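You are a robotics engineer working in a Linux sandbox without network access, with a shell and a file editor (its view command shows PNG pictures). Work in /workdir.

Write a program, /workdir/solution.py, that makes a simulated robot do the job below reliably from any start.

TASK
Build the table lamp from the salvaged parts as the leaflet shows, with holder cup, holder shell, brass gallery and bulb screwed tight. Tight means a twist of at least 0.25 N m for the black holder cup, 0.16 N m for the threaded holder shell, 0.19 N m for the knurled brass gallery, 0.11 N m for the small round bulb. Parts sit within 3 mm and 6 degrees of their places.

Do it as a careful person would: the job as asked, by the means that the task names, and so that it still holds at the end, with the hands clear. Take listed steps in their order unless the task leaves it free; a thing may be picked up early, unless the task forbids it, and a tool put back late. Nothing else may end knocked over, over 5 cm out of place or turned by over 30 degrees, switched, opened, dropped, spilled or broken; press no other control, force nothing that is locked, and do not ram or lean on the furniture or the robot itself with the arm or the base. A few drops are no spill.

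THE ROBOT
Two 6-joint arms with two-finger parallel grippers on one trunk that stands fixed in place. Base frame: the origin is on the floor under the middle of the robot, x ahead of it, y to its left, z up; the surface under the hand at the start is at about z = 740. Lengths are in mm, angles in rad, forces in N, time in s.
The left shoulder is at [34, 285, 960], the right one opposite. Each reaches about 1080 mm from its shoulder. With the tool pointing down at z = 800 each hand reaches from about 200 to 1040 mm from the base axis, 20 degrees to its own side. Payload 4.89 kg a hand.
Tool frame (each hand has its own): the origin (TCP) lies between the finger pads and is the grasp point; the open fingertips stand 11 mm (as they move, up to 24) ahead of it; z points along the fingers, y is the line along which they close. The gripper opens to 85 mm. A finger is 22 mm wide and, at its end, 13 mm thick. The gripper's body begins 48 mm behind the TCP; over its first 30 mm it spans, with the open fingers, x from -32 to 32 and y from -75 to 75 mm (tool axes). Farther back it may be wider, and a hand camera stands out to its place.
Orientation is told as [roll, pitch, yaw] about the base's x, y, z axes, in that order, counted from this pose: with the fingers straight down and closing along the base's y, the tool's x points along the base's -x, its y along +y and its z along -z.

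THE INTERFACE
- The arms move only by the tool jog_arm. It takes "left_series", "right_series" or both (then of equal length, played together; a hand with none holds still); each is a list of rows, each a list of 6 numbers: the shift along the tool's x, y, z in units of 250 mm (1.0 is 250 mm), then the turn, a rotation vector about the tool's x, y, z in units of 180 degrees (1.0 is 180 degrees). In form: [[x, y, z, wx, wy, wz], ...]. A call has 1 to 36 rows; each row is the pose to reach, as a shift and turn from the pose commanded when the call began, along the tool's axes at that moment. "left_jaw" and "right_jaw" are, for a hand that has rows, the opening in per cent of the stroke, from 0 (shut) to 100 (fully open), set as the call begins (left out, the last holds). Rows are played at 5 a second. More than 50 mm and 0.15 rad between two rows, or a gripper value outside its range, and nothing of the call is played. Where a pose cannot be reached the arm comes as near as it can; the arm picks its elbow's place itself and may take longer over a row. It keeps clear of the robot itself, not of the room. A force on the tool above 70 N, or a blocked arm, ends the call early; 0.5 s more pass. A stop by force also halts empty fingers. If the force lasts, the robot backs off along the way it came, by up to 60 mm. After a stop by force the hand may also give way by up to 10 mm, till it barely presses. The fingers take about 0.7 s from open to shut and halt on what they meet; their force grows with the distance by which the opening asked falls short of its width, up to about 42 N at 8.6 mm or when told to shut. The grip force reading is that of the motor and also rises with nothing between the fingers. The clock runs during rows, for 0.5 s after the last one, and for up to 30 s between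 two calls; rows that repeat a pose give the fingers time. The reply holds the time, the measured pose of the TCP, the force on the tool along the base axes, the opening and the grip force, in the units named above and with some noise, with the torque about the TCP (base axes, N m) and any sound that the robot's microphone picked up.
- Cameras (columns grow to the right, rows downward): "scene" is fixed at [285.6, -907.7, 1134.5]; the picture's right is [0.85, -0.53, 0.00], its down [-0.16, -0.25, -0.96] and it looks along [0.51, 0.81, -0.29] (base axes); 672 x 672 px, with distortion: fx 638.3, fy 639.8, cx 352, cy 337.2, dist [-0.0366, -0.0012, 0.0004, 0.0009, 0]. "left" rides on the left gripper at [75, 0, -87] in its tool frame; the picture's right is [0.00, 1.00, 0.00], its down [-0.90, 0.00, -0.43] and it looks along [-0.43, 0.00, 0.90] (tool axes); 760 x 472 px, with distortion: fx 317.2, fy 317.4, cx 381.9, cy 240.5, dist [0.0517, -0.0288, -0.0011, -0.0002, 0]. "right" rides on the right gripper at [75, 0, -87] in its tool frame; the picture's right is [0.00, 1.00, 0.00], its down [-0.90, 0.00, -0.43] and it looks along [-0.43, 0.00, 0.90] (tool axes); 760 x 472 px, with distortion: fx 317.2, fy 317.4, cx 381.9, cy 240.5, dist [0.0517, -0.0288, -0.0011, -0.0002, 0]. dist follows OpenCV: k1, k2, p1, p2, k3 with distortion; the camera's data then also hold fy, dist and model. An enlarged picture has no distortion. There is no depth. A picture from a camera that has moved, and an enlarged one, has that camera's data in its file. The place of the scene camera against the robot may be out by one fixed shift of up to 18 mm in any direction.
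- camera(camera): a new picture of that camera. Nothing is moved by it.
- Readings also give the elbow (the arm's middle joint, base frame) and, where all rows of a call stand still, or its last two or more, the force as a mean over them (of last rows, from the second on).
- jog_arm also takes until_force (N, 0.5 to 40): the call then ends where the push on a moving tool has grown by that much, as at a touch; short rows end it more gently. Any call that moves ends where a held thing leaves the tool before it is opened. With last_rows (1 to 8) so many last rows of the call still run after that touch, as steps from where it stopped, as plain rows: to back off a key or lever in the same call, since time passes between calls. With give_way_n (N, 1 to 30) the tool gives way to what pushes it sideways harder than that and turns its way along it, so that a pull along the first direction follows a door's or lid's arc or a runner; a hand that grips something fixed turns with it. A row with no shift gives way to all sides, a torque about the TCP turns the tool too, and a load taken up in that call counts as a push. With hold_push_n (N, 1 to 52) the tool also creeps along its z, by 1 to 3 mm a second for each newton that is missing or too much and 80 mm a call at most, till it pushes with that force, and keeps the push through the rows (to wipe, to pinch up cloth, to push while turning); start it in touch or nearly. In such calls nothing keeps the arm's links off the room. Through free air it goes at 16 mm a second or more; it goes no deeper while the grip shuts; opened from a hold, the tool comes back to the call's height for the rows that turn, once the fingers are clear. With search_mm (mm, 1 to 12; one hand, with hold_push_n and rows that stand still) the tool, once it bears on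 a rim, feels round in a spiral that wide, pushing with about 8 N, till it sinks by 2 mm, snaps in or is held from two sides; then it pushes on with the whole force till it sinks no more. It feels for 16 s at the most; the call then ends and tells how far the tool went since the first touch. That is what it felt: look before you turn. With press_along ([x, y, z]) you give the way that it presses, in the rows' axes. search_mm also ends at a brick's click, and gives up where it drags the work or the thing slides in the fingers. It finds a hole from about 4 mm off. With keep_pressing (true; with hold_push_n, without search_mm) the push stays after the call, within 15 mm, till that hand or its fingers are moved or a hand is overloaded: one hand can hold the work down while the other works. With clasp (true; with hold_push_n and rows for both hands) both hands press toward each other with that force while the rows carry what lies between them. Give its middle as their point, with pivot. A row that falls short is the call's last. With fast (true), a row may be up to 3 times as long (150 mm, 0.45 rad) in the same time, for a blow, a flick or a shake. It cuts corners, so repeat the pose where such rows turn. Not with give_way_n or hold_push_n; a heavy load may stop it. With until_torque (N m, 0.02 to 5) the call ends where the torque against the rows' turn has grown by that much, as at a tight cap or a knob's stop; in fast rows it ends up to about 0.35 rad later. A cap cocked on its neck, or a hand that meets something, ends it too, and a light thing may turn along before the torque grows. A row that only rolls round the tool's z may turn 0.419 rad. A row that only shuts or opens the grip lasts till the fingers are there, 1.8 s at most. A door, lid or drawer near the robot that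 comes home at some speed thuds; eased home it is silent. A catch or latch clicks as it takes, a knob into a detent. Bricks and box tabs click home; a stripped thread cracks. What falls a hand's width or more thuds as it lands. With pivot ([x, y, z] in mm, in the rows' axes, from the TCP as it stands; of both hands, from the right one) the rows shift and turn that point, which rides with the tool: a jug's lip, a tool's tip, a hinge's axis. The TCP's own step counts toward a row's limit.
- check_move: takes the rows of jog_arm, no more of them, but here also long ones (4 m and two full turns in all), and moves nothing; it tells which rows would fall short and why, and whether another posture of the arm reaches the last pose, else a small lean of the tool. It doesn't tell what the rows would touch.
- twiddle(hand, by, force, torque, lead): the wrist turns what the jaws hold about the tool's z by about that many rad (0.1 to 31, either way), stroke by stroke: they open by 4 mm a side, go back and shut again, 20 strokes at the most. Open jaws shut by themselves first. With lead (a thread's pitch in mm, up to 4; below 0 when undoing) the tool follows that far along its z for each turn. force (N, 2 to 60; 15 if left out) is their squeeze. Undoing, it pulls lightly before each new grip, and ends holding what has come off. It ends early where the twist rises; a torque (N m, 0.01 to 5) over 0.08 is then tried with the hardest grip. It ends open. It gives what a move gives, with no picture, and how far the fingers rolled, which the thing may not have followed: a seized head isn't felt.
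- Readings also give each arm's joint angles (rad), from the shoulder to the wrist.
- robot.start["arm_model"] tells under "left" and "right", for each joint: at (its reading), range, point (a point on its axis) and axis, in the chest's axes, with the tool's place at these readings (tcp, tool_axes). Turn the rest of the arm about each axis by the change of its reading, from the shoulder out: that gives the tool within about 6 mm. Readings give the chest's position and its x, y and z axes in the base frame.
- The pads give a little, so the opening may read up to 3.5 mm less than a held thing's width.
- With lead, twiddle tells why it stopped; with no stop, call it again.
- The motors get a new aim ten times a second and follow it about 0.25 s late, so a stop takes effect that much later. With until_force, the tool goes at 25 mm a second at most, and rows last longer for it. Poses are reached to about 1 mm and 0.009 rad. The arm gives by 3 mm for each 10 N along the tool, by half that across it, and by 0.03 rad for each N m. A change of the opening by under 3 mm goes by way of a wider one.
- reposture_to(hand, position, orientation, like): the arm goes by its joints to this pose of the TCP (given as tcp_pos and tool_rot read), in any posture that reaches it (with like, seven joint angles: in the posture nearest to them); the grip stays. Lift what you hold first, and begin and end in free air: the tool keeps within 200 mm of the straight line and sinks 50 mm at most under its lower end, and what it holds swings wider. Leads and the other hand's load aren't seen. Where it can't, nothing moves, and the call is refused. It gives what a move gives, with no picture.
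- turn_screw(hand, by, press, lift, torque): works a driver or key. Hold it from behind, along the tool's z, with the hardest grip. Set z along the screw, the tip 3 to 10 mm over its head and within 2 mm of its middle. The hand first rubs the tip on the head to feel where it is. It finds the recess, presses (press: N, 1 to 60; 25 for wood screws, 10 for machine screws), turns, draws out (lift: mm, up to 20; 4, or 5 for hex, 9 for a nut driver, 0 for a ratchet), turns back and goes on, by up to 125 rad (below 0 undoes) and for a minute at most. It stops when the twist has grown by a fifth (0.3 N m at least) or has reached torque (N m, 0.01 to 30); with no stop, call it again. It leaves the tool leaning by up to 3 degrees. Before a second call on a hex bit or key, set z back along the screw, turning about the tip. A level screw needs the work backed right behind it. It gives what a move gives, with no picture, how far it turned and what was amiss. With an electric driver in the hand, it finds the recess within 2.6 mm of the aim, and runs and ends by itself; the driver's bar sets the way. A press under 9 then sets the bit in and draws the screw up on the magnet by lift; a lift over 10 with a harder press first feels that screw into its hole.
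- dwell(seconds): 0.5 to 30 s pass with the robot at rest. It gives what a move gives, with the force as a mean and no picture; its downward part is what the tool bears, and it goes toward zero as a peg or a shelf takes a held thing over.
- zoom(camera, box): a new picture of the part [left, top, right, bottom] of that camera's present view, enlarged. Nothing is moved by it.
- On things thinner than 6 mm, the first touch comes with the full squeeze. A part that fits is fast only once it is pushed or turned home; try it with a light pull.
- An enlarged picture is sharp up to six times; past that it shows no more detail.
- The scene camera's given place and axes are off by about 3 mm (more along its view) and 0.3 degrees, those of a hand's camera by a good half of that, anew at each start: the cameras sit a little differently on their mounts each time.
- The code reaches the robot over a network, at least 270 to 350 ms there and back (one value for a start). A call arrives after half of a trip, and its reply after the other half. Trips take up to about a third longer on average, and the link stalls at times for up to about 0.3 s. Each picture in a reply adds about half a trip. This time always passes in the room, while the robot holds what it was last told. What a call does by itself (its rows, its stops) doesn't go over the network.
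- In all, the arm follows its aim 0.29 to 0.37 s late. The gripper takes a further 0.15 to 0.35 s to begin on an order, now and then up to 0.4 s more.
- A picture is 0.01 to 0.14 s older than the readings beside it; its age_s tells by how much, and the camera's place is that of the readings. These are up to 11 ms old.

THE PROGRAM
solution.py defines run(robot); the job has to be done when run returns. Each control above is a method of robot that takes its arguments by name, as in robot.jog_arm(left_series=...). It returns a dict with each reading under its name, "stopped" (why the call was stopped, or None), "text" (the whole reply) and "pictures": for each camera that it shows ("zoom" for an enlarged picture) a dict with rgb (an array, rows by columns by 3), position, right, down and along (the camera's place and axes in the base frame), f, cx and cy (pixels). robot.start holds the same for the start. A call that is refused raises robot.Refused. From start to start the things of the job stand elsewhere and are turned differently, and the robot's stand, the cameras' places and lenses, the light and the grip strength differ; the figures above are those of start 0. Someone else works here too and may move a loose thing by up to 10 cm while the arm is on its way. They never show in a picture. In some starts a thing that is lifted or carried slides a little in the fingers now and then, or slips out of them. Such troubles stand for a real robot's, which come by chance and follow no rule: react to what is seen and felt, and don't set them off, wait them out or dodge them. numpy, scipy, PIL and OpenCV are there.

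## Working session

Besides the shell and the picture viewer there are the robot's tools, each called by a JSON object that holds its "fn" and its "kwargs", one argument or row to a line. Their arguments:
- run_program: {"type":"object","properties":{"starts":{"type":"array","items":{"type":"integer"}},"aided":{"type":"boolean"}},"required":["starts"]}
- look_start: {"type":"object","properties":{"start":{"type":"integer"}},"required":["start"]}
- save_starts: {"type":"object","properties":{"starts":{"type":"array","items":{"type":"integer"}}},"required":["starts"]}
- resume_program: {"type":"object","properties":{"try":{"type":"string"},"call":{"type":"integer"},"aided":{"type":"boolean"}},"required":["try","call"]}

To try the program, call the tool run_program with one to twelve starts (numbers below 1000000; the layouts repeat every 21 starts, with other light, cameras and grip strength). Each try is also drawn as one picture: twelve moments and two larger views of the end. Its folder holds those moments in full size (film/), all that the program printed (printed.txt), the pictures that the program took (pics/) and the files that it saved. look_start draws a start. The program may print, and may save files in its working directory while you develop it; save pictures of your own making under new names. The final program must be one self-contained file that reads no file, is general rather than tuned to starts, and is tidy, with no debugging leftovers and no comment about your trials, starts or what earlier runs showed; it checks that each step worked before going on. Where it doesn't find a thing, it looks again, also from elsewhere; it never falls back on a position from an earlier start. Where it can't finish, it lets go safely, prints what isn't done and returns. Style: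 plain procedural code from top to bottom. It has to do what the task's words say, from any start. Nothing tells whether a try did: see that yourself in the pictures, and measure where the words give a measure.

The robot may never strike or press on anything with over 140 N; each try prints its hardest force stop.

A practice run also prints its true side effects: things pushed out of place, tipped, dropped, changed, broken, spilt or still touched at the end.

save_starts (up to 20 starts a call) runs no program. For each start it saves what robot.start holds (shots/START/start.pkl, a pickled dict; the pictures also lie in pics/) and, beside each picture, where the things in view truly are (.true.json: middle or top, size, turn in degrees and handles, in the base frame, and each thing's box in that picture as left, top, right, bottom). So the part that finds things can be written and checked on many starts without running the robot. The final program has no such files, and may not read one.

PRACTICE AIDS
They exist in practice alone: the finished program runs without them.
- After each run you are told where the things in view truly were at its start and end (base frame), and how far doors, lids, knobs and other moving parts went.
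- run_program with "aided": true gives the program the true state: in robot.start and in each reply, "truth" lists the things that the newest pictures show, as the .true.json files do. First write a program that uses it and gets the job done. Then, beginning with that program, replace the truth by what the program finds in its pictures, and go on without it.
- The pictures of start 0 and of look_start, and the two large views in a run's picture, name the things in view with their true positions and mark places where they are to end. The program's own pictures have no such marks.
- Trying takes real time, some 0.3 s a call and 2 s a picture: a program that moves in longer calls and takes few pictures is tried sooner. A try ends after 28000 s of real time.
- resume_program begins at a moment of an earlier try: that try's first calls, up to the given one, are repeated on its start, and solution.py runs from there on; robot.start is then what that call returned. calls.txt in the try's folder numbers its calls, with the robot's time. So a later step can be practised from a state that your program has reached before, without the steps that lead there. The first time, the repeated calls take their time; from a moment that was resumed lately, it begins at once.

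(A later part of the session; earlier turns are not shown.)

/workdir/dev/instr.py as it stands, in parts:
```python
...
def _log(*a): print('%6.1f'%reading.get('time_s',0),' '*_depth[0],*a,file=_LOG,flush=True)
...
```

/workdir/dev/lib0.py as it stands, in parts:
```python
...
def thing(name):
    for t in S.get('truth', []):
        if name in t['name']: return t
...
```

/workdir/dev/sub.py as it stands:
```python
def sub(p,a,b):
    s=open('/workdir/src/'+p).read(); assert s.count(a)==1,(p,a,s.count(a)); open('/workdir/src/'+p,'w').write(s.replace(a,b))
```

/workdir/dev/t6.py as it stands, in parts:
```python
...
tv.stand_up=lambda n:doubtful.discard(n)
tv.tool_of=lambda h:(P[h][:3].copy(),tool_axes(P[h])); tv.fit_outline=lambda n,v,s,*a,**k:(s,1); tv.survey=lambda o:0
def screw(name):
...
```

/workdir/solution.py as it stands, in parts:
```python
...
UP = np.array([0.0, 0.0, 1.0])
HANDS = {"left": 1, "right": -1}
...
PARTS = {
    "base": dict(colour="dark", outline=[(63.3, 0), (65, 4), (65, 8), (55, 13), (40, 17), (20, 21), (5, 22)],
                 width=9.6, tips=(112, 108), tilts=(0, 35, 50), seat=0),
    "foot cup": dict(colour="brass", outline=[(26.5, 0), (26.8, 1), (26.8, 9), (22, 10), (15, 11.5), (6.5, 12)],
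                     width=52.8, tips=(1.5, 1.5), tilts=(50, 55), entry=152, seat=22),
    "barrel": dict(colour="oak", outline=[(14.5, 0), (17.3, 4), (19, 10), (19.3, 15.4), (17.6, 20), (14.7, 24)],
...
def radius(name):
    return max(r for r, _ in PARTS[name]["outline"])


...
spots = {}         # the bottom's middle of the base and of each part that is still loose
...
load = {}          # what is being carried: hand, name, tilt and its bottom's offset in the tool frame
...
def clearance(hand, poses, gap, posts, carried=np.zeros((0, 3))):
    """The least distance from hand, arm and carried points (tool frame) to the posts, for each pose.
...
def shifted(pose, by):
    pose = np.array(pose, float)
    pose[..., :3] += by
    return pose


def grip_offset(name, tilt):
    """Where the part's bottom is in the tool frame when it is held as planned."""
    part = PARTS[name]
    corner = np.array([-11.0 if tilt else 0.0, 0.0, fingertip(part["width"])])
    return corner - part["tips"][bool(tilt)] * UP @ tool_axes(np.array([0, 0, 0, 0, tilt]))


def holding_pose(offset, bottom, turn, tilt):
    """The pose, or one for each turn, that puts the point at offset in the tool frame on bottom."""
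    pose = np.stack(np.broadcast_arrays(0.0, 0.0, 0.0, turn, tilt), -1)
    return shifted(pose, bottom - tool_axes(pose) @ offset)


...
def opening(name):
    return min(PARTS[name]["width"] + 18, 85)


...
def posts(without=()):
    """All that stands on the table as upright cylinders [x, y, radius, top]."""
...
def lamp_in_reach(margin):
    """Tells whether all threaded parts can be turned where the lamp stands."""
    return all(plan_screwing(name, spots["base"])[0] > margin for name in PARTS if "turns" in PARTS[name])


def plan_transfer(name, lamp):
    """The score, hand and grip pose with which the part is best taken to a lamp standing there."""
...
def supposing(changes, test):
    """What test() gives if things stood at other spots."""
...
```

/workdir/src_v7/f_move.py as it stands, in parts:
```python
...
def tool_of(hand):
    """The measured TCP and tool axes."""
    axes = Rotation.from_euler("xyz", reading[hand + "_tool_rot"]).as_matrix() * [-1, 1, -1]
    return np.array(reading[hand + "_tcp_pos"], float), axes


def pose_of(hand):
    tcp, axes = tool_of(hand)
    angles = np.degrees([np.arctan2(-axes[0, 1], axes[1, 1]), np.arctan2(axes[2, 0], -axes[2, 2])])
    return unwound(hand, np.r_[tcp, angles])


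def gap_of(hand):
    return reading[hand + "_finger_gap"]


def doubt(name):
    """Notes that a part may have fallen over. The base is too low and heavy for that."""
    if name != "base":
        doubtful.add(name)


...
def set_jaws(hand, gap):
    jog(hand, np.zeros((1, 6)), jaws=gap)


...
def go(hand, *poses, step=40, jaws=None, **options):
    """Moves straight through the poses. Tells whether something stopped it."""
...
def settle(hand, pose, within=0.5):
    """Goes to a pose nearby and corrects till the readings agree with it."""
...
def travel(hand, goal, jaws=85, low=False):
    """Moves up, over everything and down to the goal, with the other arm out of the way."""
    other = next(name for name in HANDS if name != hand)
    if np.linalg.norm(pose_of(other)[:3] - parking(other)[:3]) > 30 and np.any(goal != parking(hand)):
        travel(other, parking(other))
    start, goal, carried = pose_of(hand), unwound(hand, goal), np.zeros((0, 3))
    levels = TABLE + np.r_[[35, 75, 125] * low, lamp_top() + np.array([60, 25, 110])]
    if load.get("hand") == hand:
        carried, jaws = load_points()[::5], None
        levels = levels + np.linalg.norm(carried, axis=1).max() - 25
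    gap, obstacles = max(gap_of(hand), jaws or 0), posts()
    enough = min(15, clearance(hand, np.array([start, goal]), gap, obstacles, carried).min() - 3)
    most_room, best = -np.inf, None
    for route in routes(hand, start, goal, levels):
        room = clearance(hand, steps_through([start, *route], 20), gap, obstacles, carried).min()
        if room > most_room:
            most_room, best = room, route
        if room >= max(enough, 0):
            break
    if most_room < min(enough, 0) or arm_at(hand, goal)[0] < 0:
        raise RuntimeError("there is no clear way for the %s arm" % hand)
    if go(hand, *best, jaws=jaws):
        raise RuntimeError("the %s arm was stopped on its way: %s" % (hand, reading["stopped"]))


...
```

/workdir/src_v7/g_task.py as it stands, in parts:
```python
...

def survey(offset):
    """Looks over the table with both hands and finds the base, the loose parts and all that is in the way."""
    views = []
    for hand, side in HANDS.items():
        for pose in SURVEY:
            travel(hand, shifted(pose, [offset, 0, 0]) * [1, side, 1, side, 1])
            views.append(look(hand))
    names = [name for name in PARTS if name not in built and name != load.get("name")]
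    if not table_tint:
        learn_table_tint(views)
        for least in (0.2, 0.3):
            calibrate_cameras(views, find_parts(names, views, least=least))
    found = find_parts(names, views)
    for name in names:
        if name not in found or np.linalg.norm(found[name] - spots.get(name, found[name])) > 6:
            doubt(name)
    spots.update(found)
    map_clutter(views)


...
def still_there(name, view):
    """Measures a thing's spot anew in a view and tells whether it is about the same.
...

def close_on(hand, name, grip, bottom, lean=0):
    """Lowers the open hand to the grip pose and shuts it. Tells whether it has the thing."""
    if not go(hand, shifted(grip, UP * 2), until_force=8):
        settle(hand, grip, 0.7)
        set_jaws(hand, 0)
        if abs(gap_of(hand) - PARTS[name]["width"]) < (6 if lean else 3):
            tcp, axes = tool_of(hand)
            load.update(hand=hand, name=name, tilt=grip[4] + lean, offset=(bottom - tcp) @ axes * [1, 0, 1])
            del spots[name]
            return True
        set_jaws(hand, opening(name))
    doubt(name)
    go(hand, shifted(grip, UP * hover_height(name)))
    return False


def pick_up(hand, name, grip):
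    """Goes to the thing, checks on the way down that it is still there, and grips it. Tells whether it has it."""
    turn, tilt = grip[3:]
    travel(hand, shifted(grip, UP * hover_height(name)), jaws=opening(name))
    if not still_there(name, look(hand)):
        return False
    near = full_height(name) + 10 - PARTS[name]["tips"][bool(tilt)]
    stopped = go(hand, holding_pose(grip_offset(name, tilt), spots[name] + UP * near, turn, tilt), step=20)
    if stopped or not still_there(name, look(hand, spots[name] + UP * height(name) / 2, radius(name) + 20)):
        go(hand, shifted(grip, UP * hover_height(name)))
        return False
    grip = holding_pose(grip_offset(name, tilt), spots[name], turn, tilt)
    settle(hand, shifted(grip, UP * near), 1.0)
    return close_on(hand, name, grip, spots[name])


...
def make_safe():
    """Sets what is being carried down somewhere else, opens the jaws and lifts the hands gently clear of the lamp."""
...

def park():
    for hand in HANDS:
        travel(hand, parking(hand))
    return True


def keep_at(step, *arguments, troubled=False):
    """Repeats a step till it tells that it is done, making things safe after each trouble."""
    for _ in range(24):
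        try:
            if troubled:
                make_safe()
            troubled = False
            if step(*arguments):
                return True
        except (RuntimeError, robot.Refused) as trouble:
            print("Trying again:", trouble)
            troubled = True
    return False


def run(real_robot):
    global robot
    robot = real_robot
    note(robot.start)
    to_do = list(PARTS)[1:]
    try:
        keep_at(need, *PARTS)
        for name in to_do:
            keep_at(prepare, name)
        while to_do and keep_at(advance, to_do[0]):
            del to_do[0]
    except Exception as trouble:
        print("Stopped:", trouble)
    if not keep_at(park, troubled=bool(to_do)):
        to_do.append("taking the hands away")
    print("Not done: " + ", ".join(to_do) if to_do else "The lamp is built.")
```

{"fn": "resume_program", "kwargs": {
  "try": "runs/027_start406",
  "call": 60
}}

```text
start 406: the program ran to its end; ended at 182 s after 3 calls; force stops 0; side effects: none; picture: runs/030_start406/film.png
truly, at the start (base frame, mm): cast iron lamp base middle [856.0, 96.0, 816.0], turned -77.0 degrees; brass foot cup middle [749.0, 244.0, 746.0], turned -141.0 degrees; turned oak barrel middle [704.0, -227.0, 752.0], turned -141.0 degrees; brown reel insulator middle [892.0, 435.0, 754.0], turned -87.0 degrees; white porcelain disc middle [1024.0, 24.0, 747.0], turned -51.0 degrees; green glazed ball middle [1025.0, -69.0, 754.0], turned -136.0 degrees; brass neck sleeve middle [729.0, -43.0, 747.0], turned 51.0 degrees; porcelain holder insert middle [861.0, -229.0, 753.0], turned 80.0 degrees; cream glass shade middle [928.0, -85.0, 780.0], turned -22.0 degrees; black holder cup middle [793.0, -308.0, 754.0], turned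 -20.0 degrees; threaded holder shell middle [735.0, 363.0, 759.0], turned 22.0 degrees; knurled brass gallery middle [790.0, -177.0, 748.0], turned -4.0 degrees; small round bulb middle [927.0, 258.0, 776.0], turned -118.0 degrees
truly, at the end (base frame, mm): cast iron lamp base middle [751.0, 104.0, 816.0], turned -75.0 degrees; brass foot cup middle [749.0, 244.0, 746.0], turned -141.0 degrees; turned oak barrel middle [704.0, -227.0, 752.0], turned -141.0 degrees; brown reel insulator middle [892.0, 435.0, 754.0], turned -87.0 degrees; white porcelain disc middle [1024.0, 24.0, 747.0], turned -51.0 degrees; green glazed ball middle [1025.0, -69.0, 754.0], turned -136.0 degrees; brass neck sleeve middle [729.0, -43.0, 747.0], turned 51.0 degrees; porcelain holder insert middle [861.0, -229.0, 753.0], turned 80.0 degrees; cream glass shade middle [896.0, -79.0, 780.0], turned -22.0 degrees; black holder cup middle [793.0, -308.0, 754.0], turned -20.0 degrees; threaded holder shell middle [735.0, 363.0, 759.0], turned 22.0 degrees; knurled brass gallery middle [790.0, -177.0, 748.0], turned -4.0 degrees; small round bulb middle [927.0, 258.0, 776.0], turned -118.0 degrees; wooden bulb stand middle [980.0, 190.0, 751.0], turned -90.0 degrees
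True [746.  238.3 827.4 -90.1  49.1] [-1.6, 0.4, 2.2] [-0.3, -0.06, -0.12] stopped in row 2 (right hand): the force on the tool changed by as much as was asked; the commanded pose now lies on the row's line, as far along as the tool got
{'position': array([ 321.2,  767.1, 1087.9]), 'right': array([-0.8116, -0.5842,  0.    ]), 'down': array([-0.1514,  0.2103, -0.9658]), 'along': array([ 0.5642, -0.7839, -0.2592]), 'f': 602.8, 'cx': 352.0, 'cy': 337.2, 'fy': 604.2, 'dist': array([-0.0366, -0.0012,  0.0004,  0.0009,  0.    ]), 'model': 'radial', 'age_s': 0.092}
```

```bash
cd /workdir && python3 - <<'E'
exec(open('dev/sub.py').read())
sub('f_move.py','''    """Moves up, over everything and down to the goal, with the other arm out of the way."""''',
'''    """Moves up, over everything and gently down to the goal, with the other arm out of the way."""''')
sub('f_move.py','''    if go(hand, *best, jaws=jaws):''','''    if go(hand, *best[:-1], jaws=jaws) or go(hand, goal, until_force=8):''')
sub('g_task.py','''def survey(offset):
    """Looks over the table with both hands and finds the base, the loose parts and all that is in the way."""''',
'''def survey(names, offset=0):
    """Looks over the table with both hands and finds these things and all else that is in the way."""''')
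sub('g_task.py','''    names = [name for name in PARTS if name not in built and name != load.get("name")]
    if not table_tint:''','''    if not table_tint:''')
sub('g_task.py','''        survey(offset)
''','''        survey([name for name in PARTS if name not in built and name != load.get("name")], offset)
''')
sub('g_task.py','''def close_on(hand, name, grip, bottom, lean=0):
    """Lowers the open hand to the grip pose and shuts it. Tells whether it has the thing."""
    if not go(hand, shifted(grip, UP * 2), until_force=8):
        settle(hand, grip, 0.7)
        set_jaws(hand, 0)
        if abs(gap_of(hand) - PARTS[name]["width"]) < (6 if lean else 3):
            tcp, axes = tool_of(hand)
            load.update(hand=hand, name=name, tilt=grip[4] + lean, offset=(bottom - tcp) @ axes * [1, 0, 1])
            del spots[name]
            return True
        set_jaws(hand, opening(name))
    doubt(name)
''','''def reach_down(hand, name, pose):
    """Lowers the open hand gently toward a thing, and takes it back up if it meets something."""
    start = pose_of(hand)
    if go(hand, pose, until_force=8):
        doubt(name)
        go(hand, start)
        raise RuntimeError("the hand met something on its way down to the " + name)


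def close_on(hand, name, grip, bottom, lean=0):
    """Lowers the open hand to the grip pose and shuts it. Tells whether it has the thing."""
    reach_down(hand, name, shifted(grip, UP * 2))
    settle(hand, grip, 0.7)
    set_jaws(hand, 0)
    if abs(gap_of(hand) - PARTS[name]["width"]) < (6 if lean else 3):
        tcp, axes = tool_of(hand)
        load.update(hand=hand, name=name, tilt=grip[4] + lean, offset=(bottom - tcp) @ axes * [1, 0, 1])
        del spots[name]
        return True
    set_jaws(hand, opening(name))
    doubt(name)
''')
sub('g_task.py','''    stopped = go(hand, holding_pose(grip_offset(name, tilt), spots[name] + UP * near, turn, tilt), step=20)
    if stopped or not still_there(''','''    reach_down(hand, name, holding_pose(grip_offset(name, tilt), spots[name] + UP * near, turn, tilt))
    if not still_there(''')
sub('g_task.py','''def park():
    for hand in HANDS:''','''def park():
    make_safe()
    for hand in HANDS:''')
sub('g_task.py','''def keep_at(step, *arguments, troubled=False):
    """Repeats a step till it tells that it is done, making things safe after each trouble."""
    for _ in range(24):
        try:
            if troubled:
                make_safe()
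            troubled = False
''','''def keep_at(step, *arguments):
    """Repeats a step till it tells that it is done.

    After a trouble it makes things safe and surveys them anew, as one that has been moved may have caused it.
    """
    troubled = False
    for _ in range(24):
        try:
            if troubled:
                make_safe()
            if troubled and spots:
                survey(list(spots))
            troubled = False
''')
sub('g_task.py','''    if not keep_at(park, troubled=bool(to_do)):''','''    if not keep_at(park):''')
E
sed -i 's/tv.survey=lambda o:0/tv.survey=lambda *a:0/' dev/t6.py
cat > dev/e15.py <<'E'


# ======== experiment: the believed places are wrong, as if things had been moved while the arm was on its way ========
import random as _rnd
_pick=pick_up; _cnt=[0]
def _exp(r):
    global pick_up
    rg=np.random.default_rng(int(r.start['left_tcp_pos'][0]*10))
    def pick(hand,name,grip):
        return _pick(hand,name,grip)
    global plan_transfer
    real_fetch=globals()['fetch']; done=set()
    def fetch_(name):
        # put a wrong belief about a neighbour so that the planned grip would run into it
        if name not in done and name in spots and name not in doubtful and lamp_in_reach(8) and len(done)<4:
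            near=sorted((o for o in spots if o!=name and np.linalg.norm(spots[o]-spots[name])<230),key=lambda o:o!='base')
            for o in near:
                for _ in range(25):
                    a=rg.uniform(0,6.28); fake=spots[o]+rg.uniform(60,100)*np.array([np.cos(a),np.sin(a),0])
                    if any(np.linalg.norm(fake-spots[m])<radius(o)+radius(m)+10 for m in spots if m!=o): continue
                    ok,(score,hand,grip)=supposing({o:fake},lambda:(lamp_in_reach(8),plan_transfer(name,spots['base'])))
                    if ok and score>-np.inf and clearance(hand,grip[None],opening(name),posts(without=[name]))[0]<-14:
                        _log('FAKE',o,spots[o],fake,name,grip); print('wrong belief of',o,'for',name); spots[o]=fake; done.add(name); return real_fetch(name)
        return real_fetch(name)
    globals()['fetch']=fetch_
    _real_run(r)
_real_run=_run; _run=_exp
E
./build.sh; awk 'length>120' solution.py | wc -l; ./build.sh dev/instr.py dev/e15.py
```

```text
1320 solution.py
0
1418 solution.py
```

{"fn": "run_program", "kwargs": {
  "starts": [511,504,507,512,517,519],
  "aided": true
}}

```text
start 511: the program ran to its end; ended at 1684 s after 673 calls; force stops 0; side effects: none; picture: runs/031_start511/film.png
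truly, at the start (base frame, mm): cast iron lamp base middle [856.0, 96.0, 816.0], turned -77.0 degrees; brass foot cup middle [749.0, 244.0, 746.0], turned -141.0 degrees; turned oak barrel middle [704.0, -227.0, 752.0], turned -141.0 degrees; brown reel insulator middle [892.0, 435.0, 754.0], turned -87.0 degrees; white porcelain disc middle [1024.0, 24.0, 747.0], turned -51.0 degrees; green glazed ball middle [1025.0, -69.0, 754.0], turned -136.0 degrees; brass neck sleeve middle [729.0, -43.0, 747.0], turned 51.0 degrees; porcelain holder insert middle [861.0, -229.0, 753.0], turned 80.0 degrees; cream glass shade middle [928.0, -85.0, 780.0], turned -22.0 degrees; black holder cup middle [793.0, -308.0, 754.0], turned -20.0 degrees; threaded holder shell middle [735.0, 363.0, 759.0], turned 22.0 degrees; knurled brass gallery middle [790.0, -177.0, 748.0], turned -4.0 degrees; small round bulb middle [927.0, 258.0, 776.0], turned -118.0 degrees
truly, at the end (base frame, mm): cast iron lamp base middle [834.0, 103.0, 816.0], turned -79.0 degrees; brass foot cup middle [832.0, 103.0, 768.0], turned -150.0 degrees; turned oak barrel middle [833.0, 102.0, 786.0], turned -141.0 degrees; brown reel insulator middle [833.0, 102.0, 812.0], turned -97.0 degrees; white porcelain disc middle [832.0, 103.0, 833.0], turned -49.0 degrees; green glazed ball middle [833.0, 103.0, 854.0], turned -137.0 degrees; brass neck sleeve middle [832.0, 102.0, 875.0], turned 59.0 degrees; cream glass shade middle [833.0, 102.0, 969.0], turned 7.0 degrees; black holder cup middle [832.0, 102.0, 896.0], turned -106.0 degrees; threaded holder shell middle [832.0, 102.0, 923.0], turned 16.0 degrees; knurled brass gallery middle [832.0, 102.0, 927.0], turned 173.0 degrees; small round bulb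 middle [832.0, 102.0, 957.0], turned -121.0 degrees
wrong belief of shade for disc
Trying again: the hand met something on its way down to the disc
wrong belief of shade for ball
The holder cup is screwed home; the twist reads 0.32 N m.
The shell is screwed home; the twist reads 0.25 N m.
The gallery is screwed home; the twist reads 0.26 N m.
The bulb is screwed home; the twist reads 0.21 N m.
The lamp is built.
MB 165 built 12 sim 1683 real 1959

start 504: the program ran to its end; ended at 1396 s after 535 calls; force stops 0; side effects: none; picture: runs/031_start504/film.png
truly, at the start (base frame, mm): cast iron lamp base middle [823.0, -72.0, 816.0], turned -95.0 degrees; brass foot cup middle [749.0, 319.0, 746.0], turned 39.0 degrees; turned oak barrel middle [665.0, -306.0, 752.0], turned 100.0 degrees; brown reel insulator middle [726.0, 192.0, 754.0], turned -59.0 degrees; white porcelain disc middle [725.0, -197.0, 747.0], turned -7.0 degrees; green glazed ball middle [618.0, -41.0, 754.0], turned 66.0 degrees; brass neck sleeve middle [651.0, -177.0, 747.0], turned -59.0 degrees; porcelain holder insert middle [816.0, -354.0, 753.0], turned -23.0 degrees; cream glass shade middle [701.0, -484.0, 780.0], turned -121.0 degrees; black holder cup middle [779.0, -278.0, 754.0], turned 74.0 degrees; threaded holder shell middle [854.0, 147.0, 759.0], turned -60.0 degrees; knurled brass gallery middle [904.0, -454.0, 748.0], turned 14.0 degrees; small round bulb middle [711.0, -22.0, 776.0], turned 88.0 degrees; wooden bulb stand middle [880.0, 40.0, 751.0], turned -90.0 degrees
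truly, at the end (base frame, mm): cast iron lamp base middle [823.0, -72.0, 816.0], turned -96.0 degrees; brass foot cup middle [821.0, -72.0, 768.0], turned 78.0 degrees; turned oak barrel middle [822.0, -72.0, 786.0], turned 109.0 degrees; brown reel insulator middle [821.0, -72.0, 812.0], turned -58.0 degrees; white porcelain disc middle [821.0, -71.0, 833.0], turned -7.0 degrees; green glazed ball middle [821.0, -71.0, 854.0], turned 65.0 degrees; brass neck sleeve middle [820.0, -72.0, 875.0], turned -58.0 degrees; cream glass shade middle [821.0, -71.0, 969.0], turned -122.0 degrees; black holder cup middle [821.0, -71.0, 896.0], turned 41.0 degrees; threaded holder shell middle [821.0, -71.0, 923.0], turned -51.0 degrees; knurled brass gallery middle [821.0, -71.0, 927.0], turned 180.0 degrees; small round bulb middle [821.0, -71.0, 957.0], turned 86.0 degrees
The holder cup is screwed home; the twist reads 0.30 N m.
The shell is screwed home; the twist reads 0.28 N m.
The gallery is screwed home; the twist reads 0.33 N m.
The bulb is screwed home; the twist reads 0.17 N m.
The lamp is built.
MB 183 built 12 sim 1396 real 2226

start 507: the program ran to its end; ended at 1780 s after 687 calls; force stops 0; side effects: none; picture: runs/031_start507/film.png
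truly, at the start (base frame, mm): cast iron lamp base middle [718.0, -187.0, 816.0], turned -86.0 degrees; brass foot cup middle [762.0, 83.0, 746.0], turned -170.0 degrees; turned oak barrel middle [767.0, -518.0, 752.0], turned 31.0 degrees; brown reel insulator middle [889.0, 197.0, 754.0], turned 49.0 degrees; white porcelain disc middle [860.0, -278.0, 747.0], turned -126.0 degrees; green glazed ball middle [876.0, -158.0, 754.0], turned 116.0 degrees; brass neck sleeve middle [609.0, -26.0, 747.0], turned 31.0 degrees; porcelain holder insert middle [757.0, -449.0, 753.0], turned -173.0 degrees; cream glass shade middle [663.0, -382.0, 780.0], turned -149.0 degrees; black holder cup middle [591.0, -125.0, 754.0], turned -26.0 degrees; threaded holder shell middle [737.0, 196.0, 759.0], turned 157.0 degrees; knurled brass gallery middle [789.0, -365.0, 748.0], turned -72.0 degrees; small round bulb middle [716.0, -22.0, 776.0], turned -10.0 degrees
truly, at the end (base frame, mm): cast iron lamp base middle [718.0, -188.0, 816.0], turned -87.0 degrees; brass foot cup middle [716.0, -189.0, 768.0], turned -150.0 degrees; turned oak barrel middle [716.0, -189.0, 786.0], turned 80.0 degrees; brown reel insulator middle [716.0, -189.0, 812.0], turned 49.0 degrees; white porcelain disc middle [716.0, -188.0, 833.0], turned -136.0 degrees; green glazed ball middle [716.0, -188.0, 854.0], turned 115.0 degrees; brass neck sleeve middle [716.0, -189.0, 875.0], turned 31.0 degrees; cream glass shade middle [716.0, -189.0, 969.0], turned -149.0 degrees; black holder cup middle [716.0, -188.0, 896.0], turned -70.0 degrees; threaded holder shell middle [716.0, -188.0, 923.0], turned 139.0 degrees; knurled brass gallery middle [716.0, -188.0, 927.0], turned 96.0 degrees; small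 round bulb middle [716.0, -188.0, 957.0], turned -13.0 degrees
wrong belief of bulb for foot cup
Trying again: the hand met something on its way down to the foot cup
The holder cup is screwed home; the twist reads 0.33 N m.
The shell is screwed home; the twist reads 0.27 N m.
Trying again: the gallery slipped out of the fingers
The gallery is screwed home; the twist reads 0.27 N m.
The bulb is screwed home; the twist reads 0.22 N m.
The lamp is built.
MB 197 built 12 sim 1780 real 2379

start 512: the program ran to its end; ended at 1618 s after 669 calls; force stops 0; side effects: none; picture: runs/031_start512/film.png
truly, at the start (base frame, mm): cast iron lamp base middle [761.0, -30.0, 816.0], turned 4.0 degrees; brass foot cup middle [735.0, 293.0, 746.0], turned -49.0 degrees; turned oak barrel middle [704.0, -155.0, 752.0], turned 94.0 degrees; brown reel insulator middle [923.0, 282.0, 754.0], turned 96.0 degrees; white porcelain disc middle [616.0, 85.0, 747.0], turned -29.0 degrees; green glazed ball middle [650.0, -3.0, 754.0], turned -68.0 degrees; brass neck sleeve middle [938.0, 23.0, 747.0], turned -177.0 degrees; porcelain holder insert middle [618.0, -243.0, 753.0], turned 59.0 degrees; cream glass shade middle [790.0, -181.0, 780.0], turned -122.0 degrees; black holder cup middle [882.0, -88.0, 754.0], turned -85.0 degrees; threaded holder shell middle [783.0, 97.0, 759.0], turned -122.0 degrees; knurled brass gallery middle [639.0, -398.0, 748.0], turned -82.0 degrees; small round bulb middle [944.0, 187.0, 776.0], turned 134.0 degrees
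truly, at the end (base frame, mm): cast iron lamp base middle [760.0, -30.0, 816.0], turned 4.0 degrees; brass foot cup middle [759.0, -33.0, 768.0], turned -8.0 degrees; turned oak barrel middle [759.0, -33.0, 786.0], turned 113.0 degrees; brown reel insulator middle [760.0, -32.0, 812.0], turned 97.0 degrees; white porcelain disc middle [760.0, -32.0, 833.0], turned -29.0 degrees; green glazed ball middle [759.0, -32.0, 854.0], turned -69.0 degrees; brass neck sleeve middle [760.0, -33.0, 875.0], turned -177.0 degrees; cream glass shade middle [760.0, -33.0, 969.0], turned -122.0 degrees; black holder cup middle [760.0, -32.0, 896.0], turned -119.0 degrees; threaded holder shell middle [760.0, -32.0, 923.0], turned -128.0 degrees; knurled brass gallery middle [760.0, -32.0, 927.0], turned 93.0 degrees; small round bulb middle [760.0, -32.0, 957.0], turned 123.0 degrees
The holder cup is screwed home; the twist reads 0.37 N m.
The shell is screwed home; the twist reads 0.30 N m.
The gallery is screwed home; the twist reads 0.27 N m.
The bulb is screwed home; the twist reads 0.19 N m.
The lamp is built.
MB 184 built 12 sim 1618 real 2108

start 517: the program ran to its end; ended at 1427 s after 577 calls; force stops 0; side effects: none; picture: runs/031_start517/film.png
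truly, at the start (base frame, mm): cast iron lamp base middle [692.0, -70.0, 816.0], turned -90.0 degrees; brass foot cup middle [578.0, -194.0, 746.0], turned 171.0 degrees; turned oak barrel middle [896.0, -204.0, 752.0], turned -107.0 degrees; brown reel insulator middle [824.0, -62.0, 754.0], turned 115.0 degrees; white porcelain disc middle [627.0, 107.0, 747.0], turned 51.0 degrees; green glazed ball middle [751.0, 147.0, 754.0], turned 127.0 degrees; brass neck sleeve middle [604.0, 47.0, 747.0], turned 61.0 degrees; porcelain holder insert middle [653.0, -174.0, 753.0], turned -84.0 degrees; cream glass shade middle [737.0, -229.0, 780.0], turned -24.0 degrees; black holder cup middle [619.0, -303.0, 754.0], turned 80.0 degrees; threaded holder shell middle [793.0, 319.0, 759.0], turned -110.0 degrees; knurled brass gallery middle [672.0, -435.0, 748.0], turned -13.0 degrees; small round bulb middle [823.0, 197.0, 776.0], turned 2.0 degrees; wooden bulb stand middle [830.0, 90.0, 751.0], turned -90.0 degrees
truly, at the end (base frame, mm): cast iron lamp base middle [692.0, -70.0, 816.0], turned -91.0 degrees; brass foot cup middle [691.0, -70.0, 768.0], turned 170.0 degrees; turned oak barrel middle [690.0, -70.0, 786.0], turned -109.0 degrees; brown reel insulator middle [690.0, -70.0, 812.0], turned 114.0 degrees; white porcelain disc middle [690.0, -69.0, 833.0], turned 50.0 degrees; green glazed ball middle [691.0, -70.0, 854.0], turned 127.0 degrees; brass neck sleeve middle [691.0, -70.0, 875.0], turned 75.0 degrees; cream glass shade middle [690.0, -69.0, 969.0], turned -24.0 degrees; black holder cup middle [690.0, -70.0, 896.0], turned 38.0 degrees; threaded holder shell middle [690.0, -70.0, 923.0], turned -127.0 degrees; knurled brass gallery middle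 [690.0, -70.0, 927.0], turned 160.0 degrees; small round bulb middle [690.0, -70.0, 957.0], turned -1.0 degrees
The holder cup is screwed home; the twist reads 0.28 N m.
The shell is screwed home; the twist reads 0.29 N m.
The gallery is screwed home; the twist reads 0.28 N m.
The bulb is screwed home; the twist reads 0.16 N m.
The lamp is built.
MB 191 built 12 sim 1427 real 2020

start 519: the program ran to its end; ended at 1722 s after 680 calls; force stops 0; side effects: none; picture: runs/031_start519/film.png
truly, at the start (base frame, mm): cast iron lamp base middle [721.0, -15.0, 816.0], turned 93.0 degrees; brass foot cup middle [771.0, 132.0, 746.0], turned 11.0 degrees; turned oak barrel middle [939.0, -145.0, 752.0], turned -13.0 degrees; brown reel insulator middle [694.0, 357.0, 754.0], turned 162.0 degrees; white porcelain disc middle [909.0, -55.0, 747.0], turned 108.0 degrees; green glazed ball middle [852.0, 81.0, 754.0], turned -32.0 degrees; brass neck sleeve middle [872.0, 210.0, 747.0], turned -170.0 degrees; porcelain holder insert middle [721.0, -266.0, 753.0], turned -48.0 degrees; cream glass shade middle [919.0, -265.0, 780.0], turned 100.0 degrees; black holder cup middle [835.0, -38.0, 754.0], turned -55.0 degrees; threaded holder shell middle [734.0, 220.0, 759.0], turned -40.0 degrees; knurled brass gallery middle [808.0, -341.0, 748.0], turned 134.0 degrees; small round bulb middle [858.0, 153.0, 776.0], turned 78.0 degrees
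truly, at the end (base frame, mm): cast iron lamp base middle [722.0, -13.0, 816.0], turned 89.0 degrees; brass foot cup middle [724.0, -12.0, 768.0], turned 8.0 degrees; turned oak barrel middle [724.0, -13.0, 786.0], turned -15.0 degrees; brown reel insulator middle [724.0, -12.0, 812.0], turned -141.0 degrees; white porcelain disc middle [723.0, -13.0, 833.0], turned 102.0 degrees; green glazed ball middle [724.0, -13.0, 854.0], turned -35.0 degrees; brass neck sleeve middle [724.0, -13.0, 875.0], turned -172.0 degrees; cream glass shade middle [724.0, -12.0, 969.0], turned 100.0 degrees; black holder cup middle [724.0, -13.0, 896.0], turned -102.0 degrees; threaded holder shell middle [724.0, -13.0, 923.0], turned -59.0 degrees; knurled brass gallery middle [724.0, -13.0, 927.0], turned -62.0 degrees; small round bulb middle [724.0, -13.0, 957.0], turned 75.0 degrees
wrong belief of base for foot cup
Trying again: the hand met something on its way down to the foot cup
wrong belief of base for disc
The holder cup is screwed home; the twist reads 0.35 N m.
The shell is screwed home; the twist reads 0.29 N m.
The gallery is screwed home; the twist reads 0.31 N m.
wrong belief of base for bulb
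Trying again: the hand met something on its way down to the bulb
The bulb is screwed home; the twist reads 0.21 N m.
The lamp is built.
MB 184 built 12 sim 1722 real 2206
```

```bash
cd /workdir && ls && cat build.sh && wc -l src/* && ls runs | tail -20
```

```text
build.sh
data
dev
mont.py
pics
runs
shots
solution.py
solution_v5.py.bak
solution_v6.py.bak
solution_v7.py.bak
src
src_v1
src_v2
src_v3
src_v4
src_v5
src_v6
src_v7
start0
truth.py
#!/bin/sh
# usage: build.sh [extra files...]  (no argument: the plain program)
cd /workdir; cat src/[a-z]_*.py "$@" > solution.py; python3 -m pyflakes solution.py 2>/dev/null; python3 -c "import ast;ast.parse(open('solution.py').read())"; wc -l solution.py
   97 src/a_parts.py
  248 src/b_vision.py
   84 src/c_find.py
   71 src/d_kin.py
  217 src/e_plan.py
  149 src/f_move.py
  454 src/g_task.py
 1320 total
027_start400
027_start401
027_start402
027_start403
027_start404
027_start405
027_start406
027_start407
027_start408
027_start409
027_start410
028_start406
029_start406
030_start406
031_start504
031_start507
031_start511
031_start512
031_start517
031_start519
```

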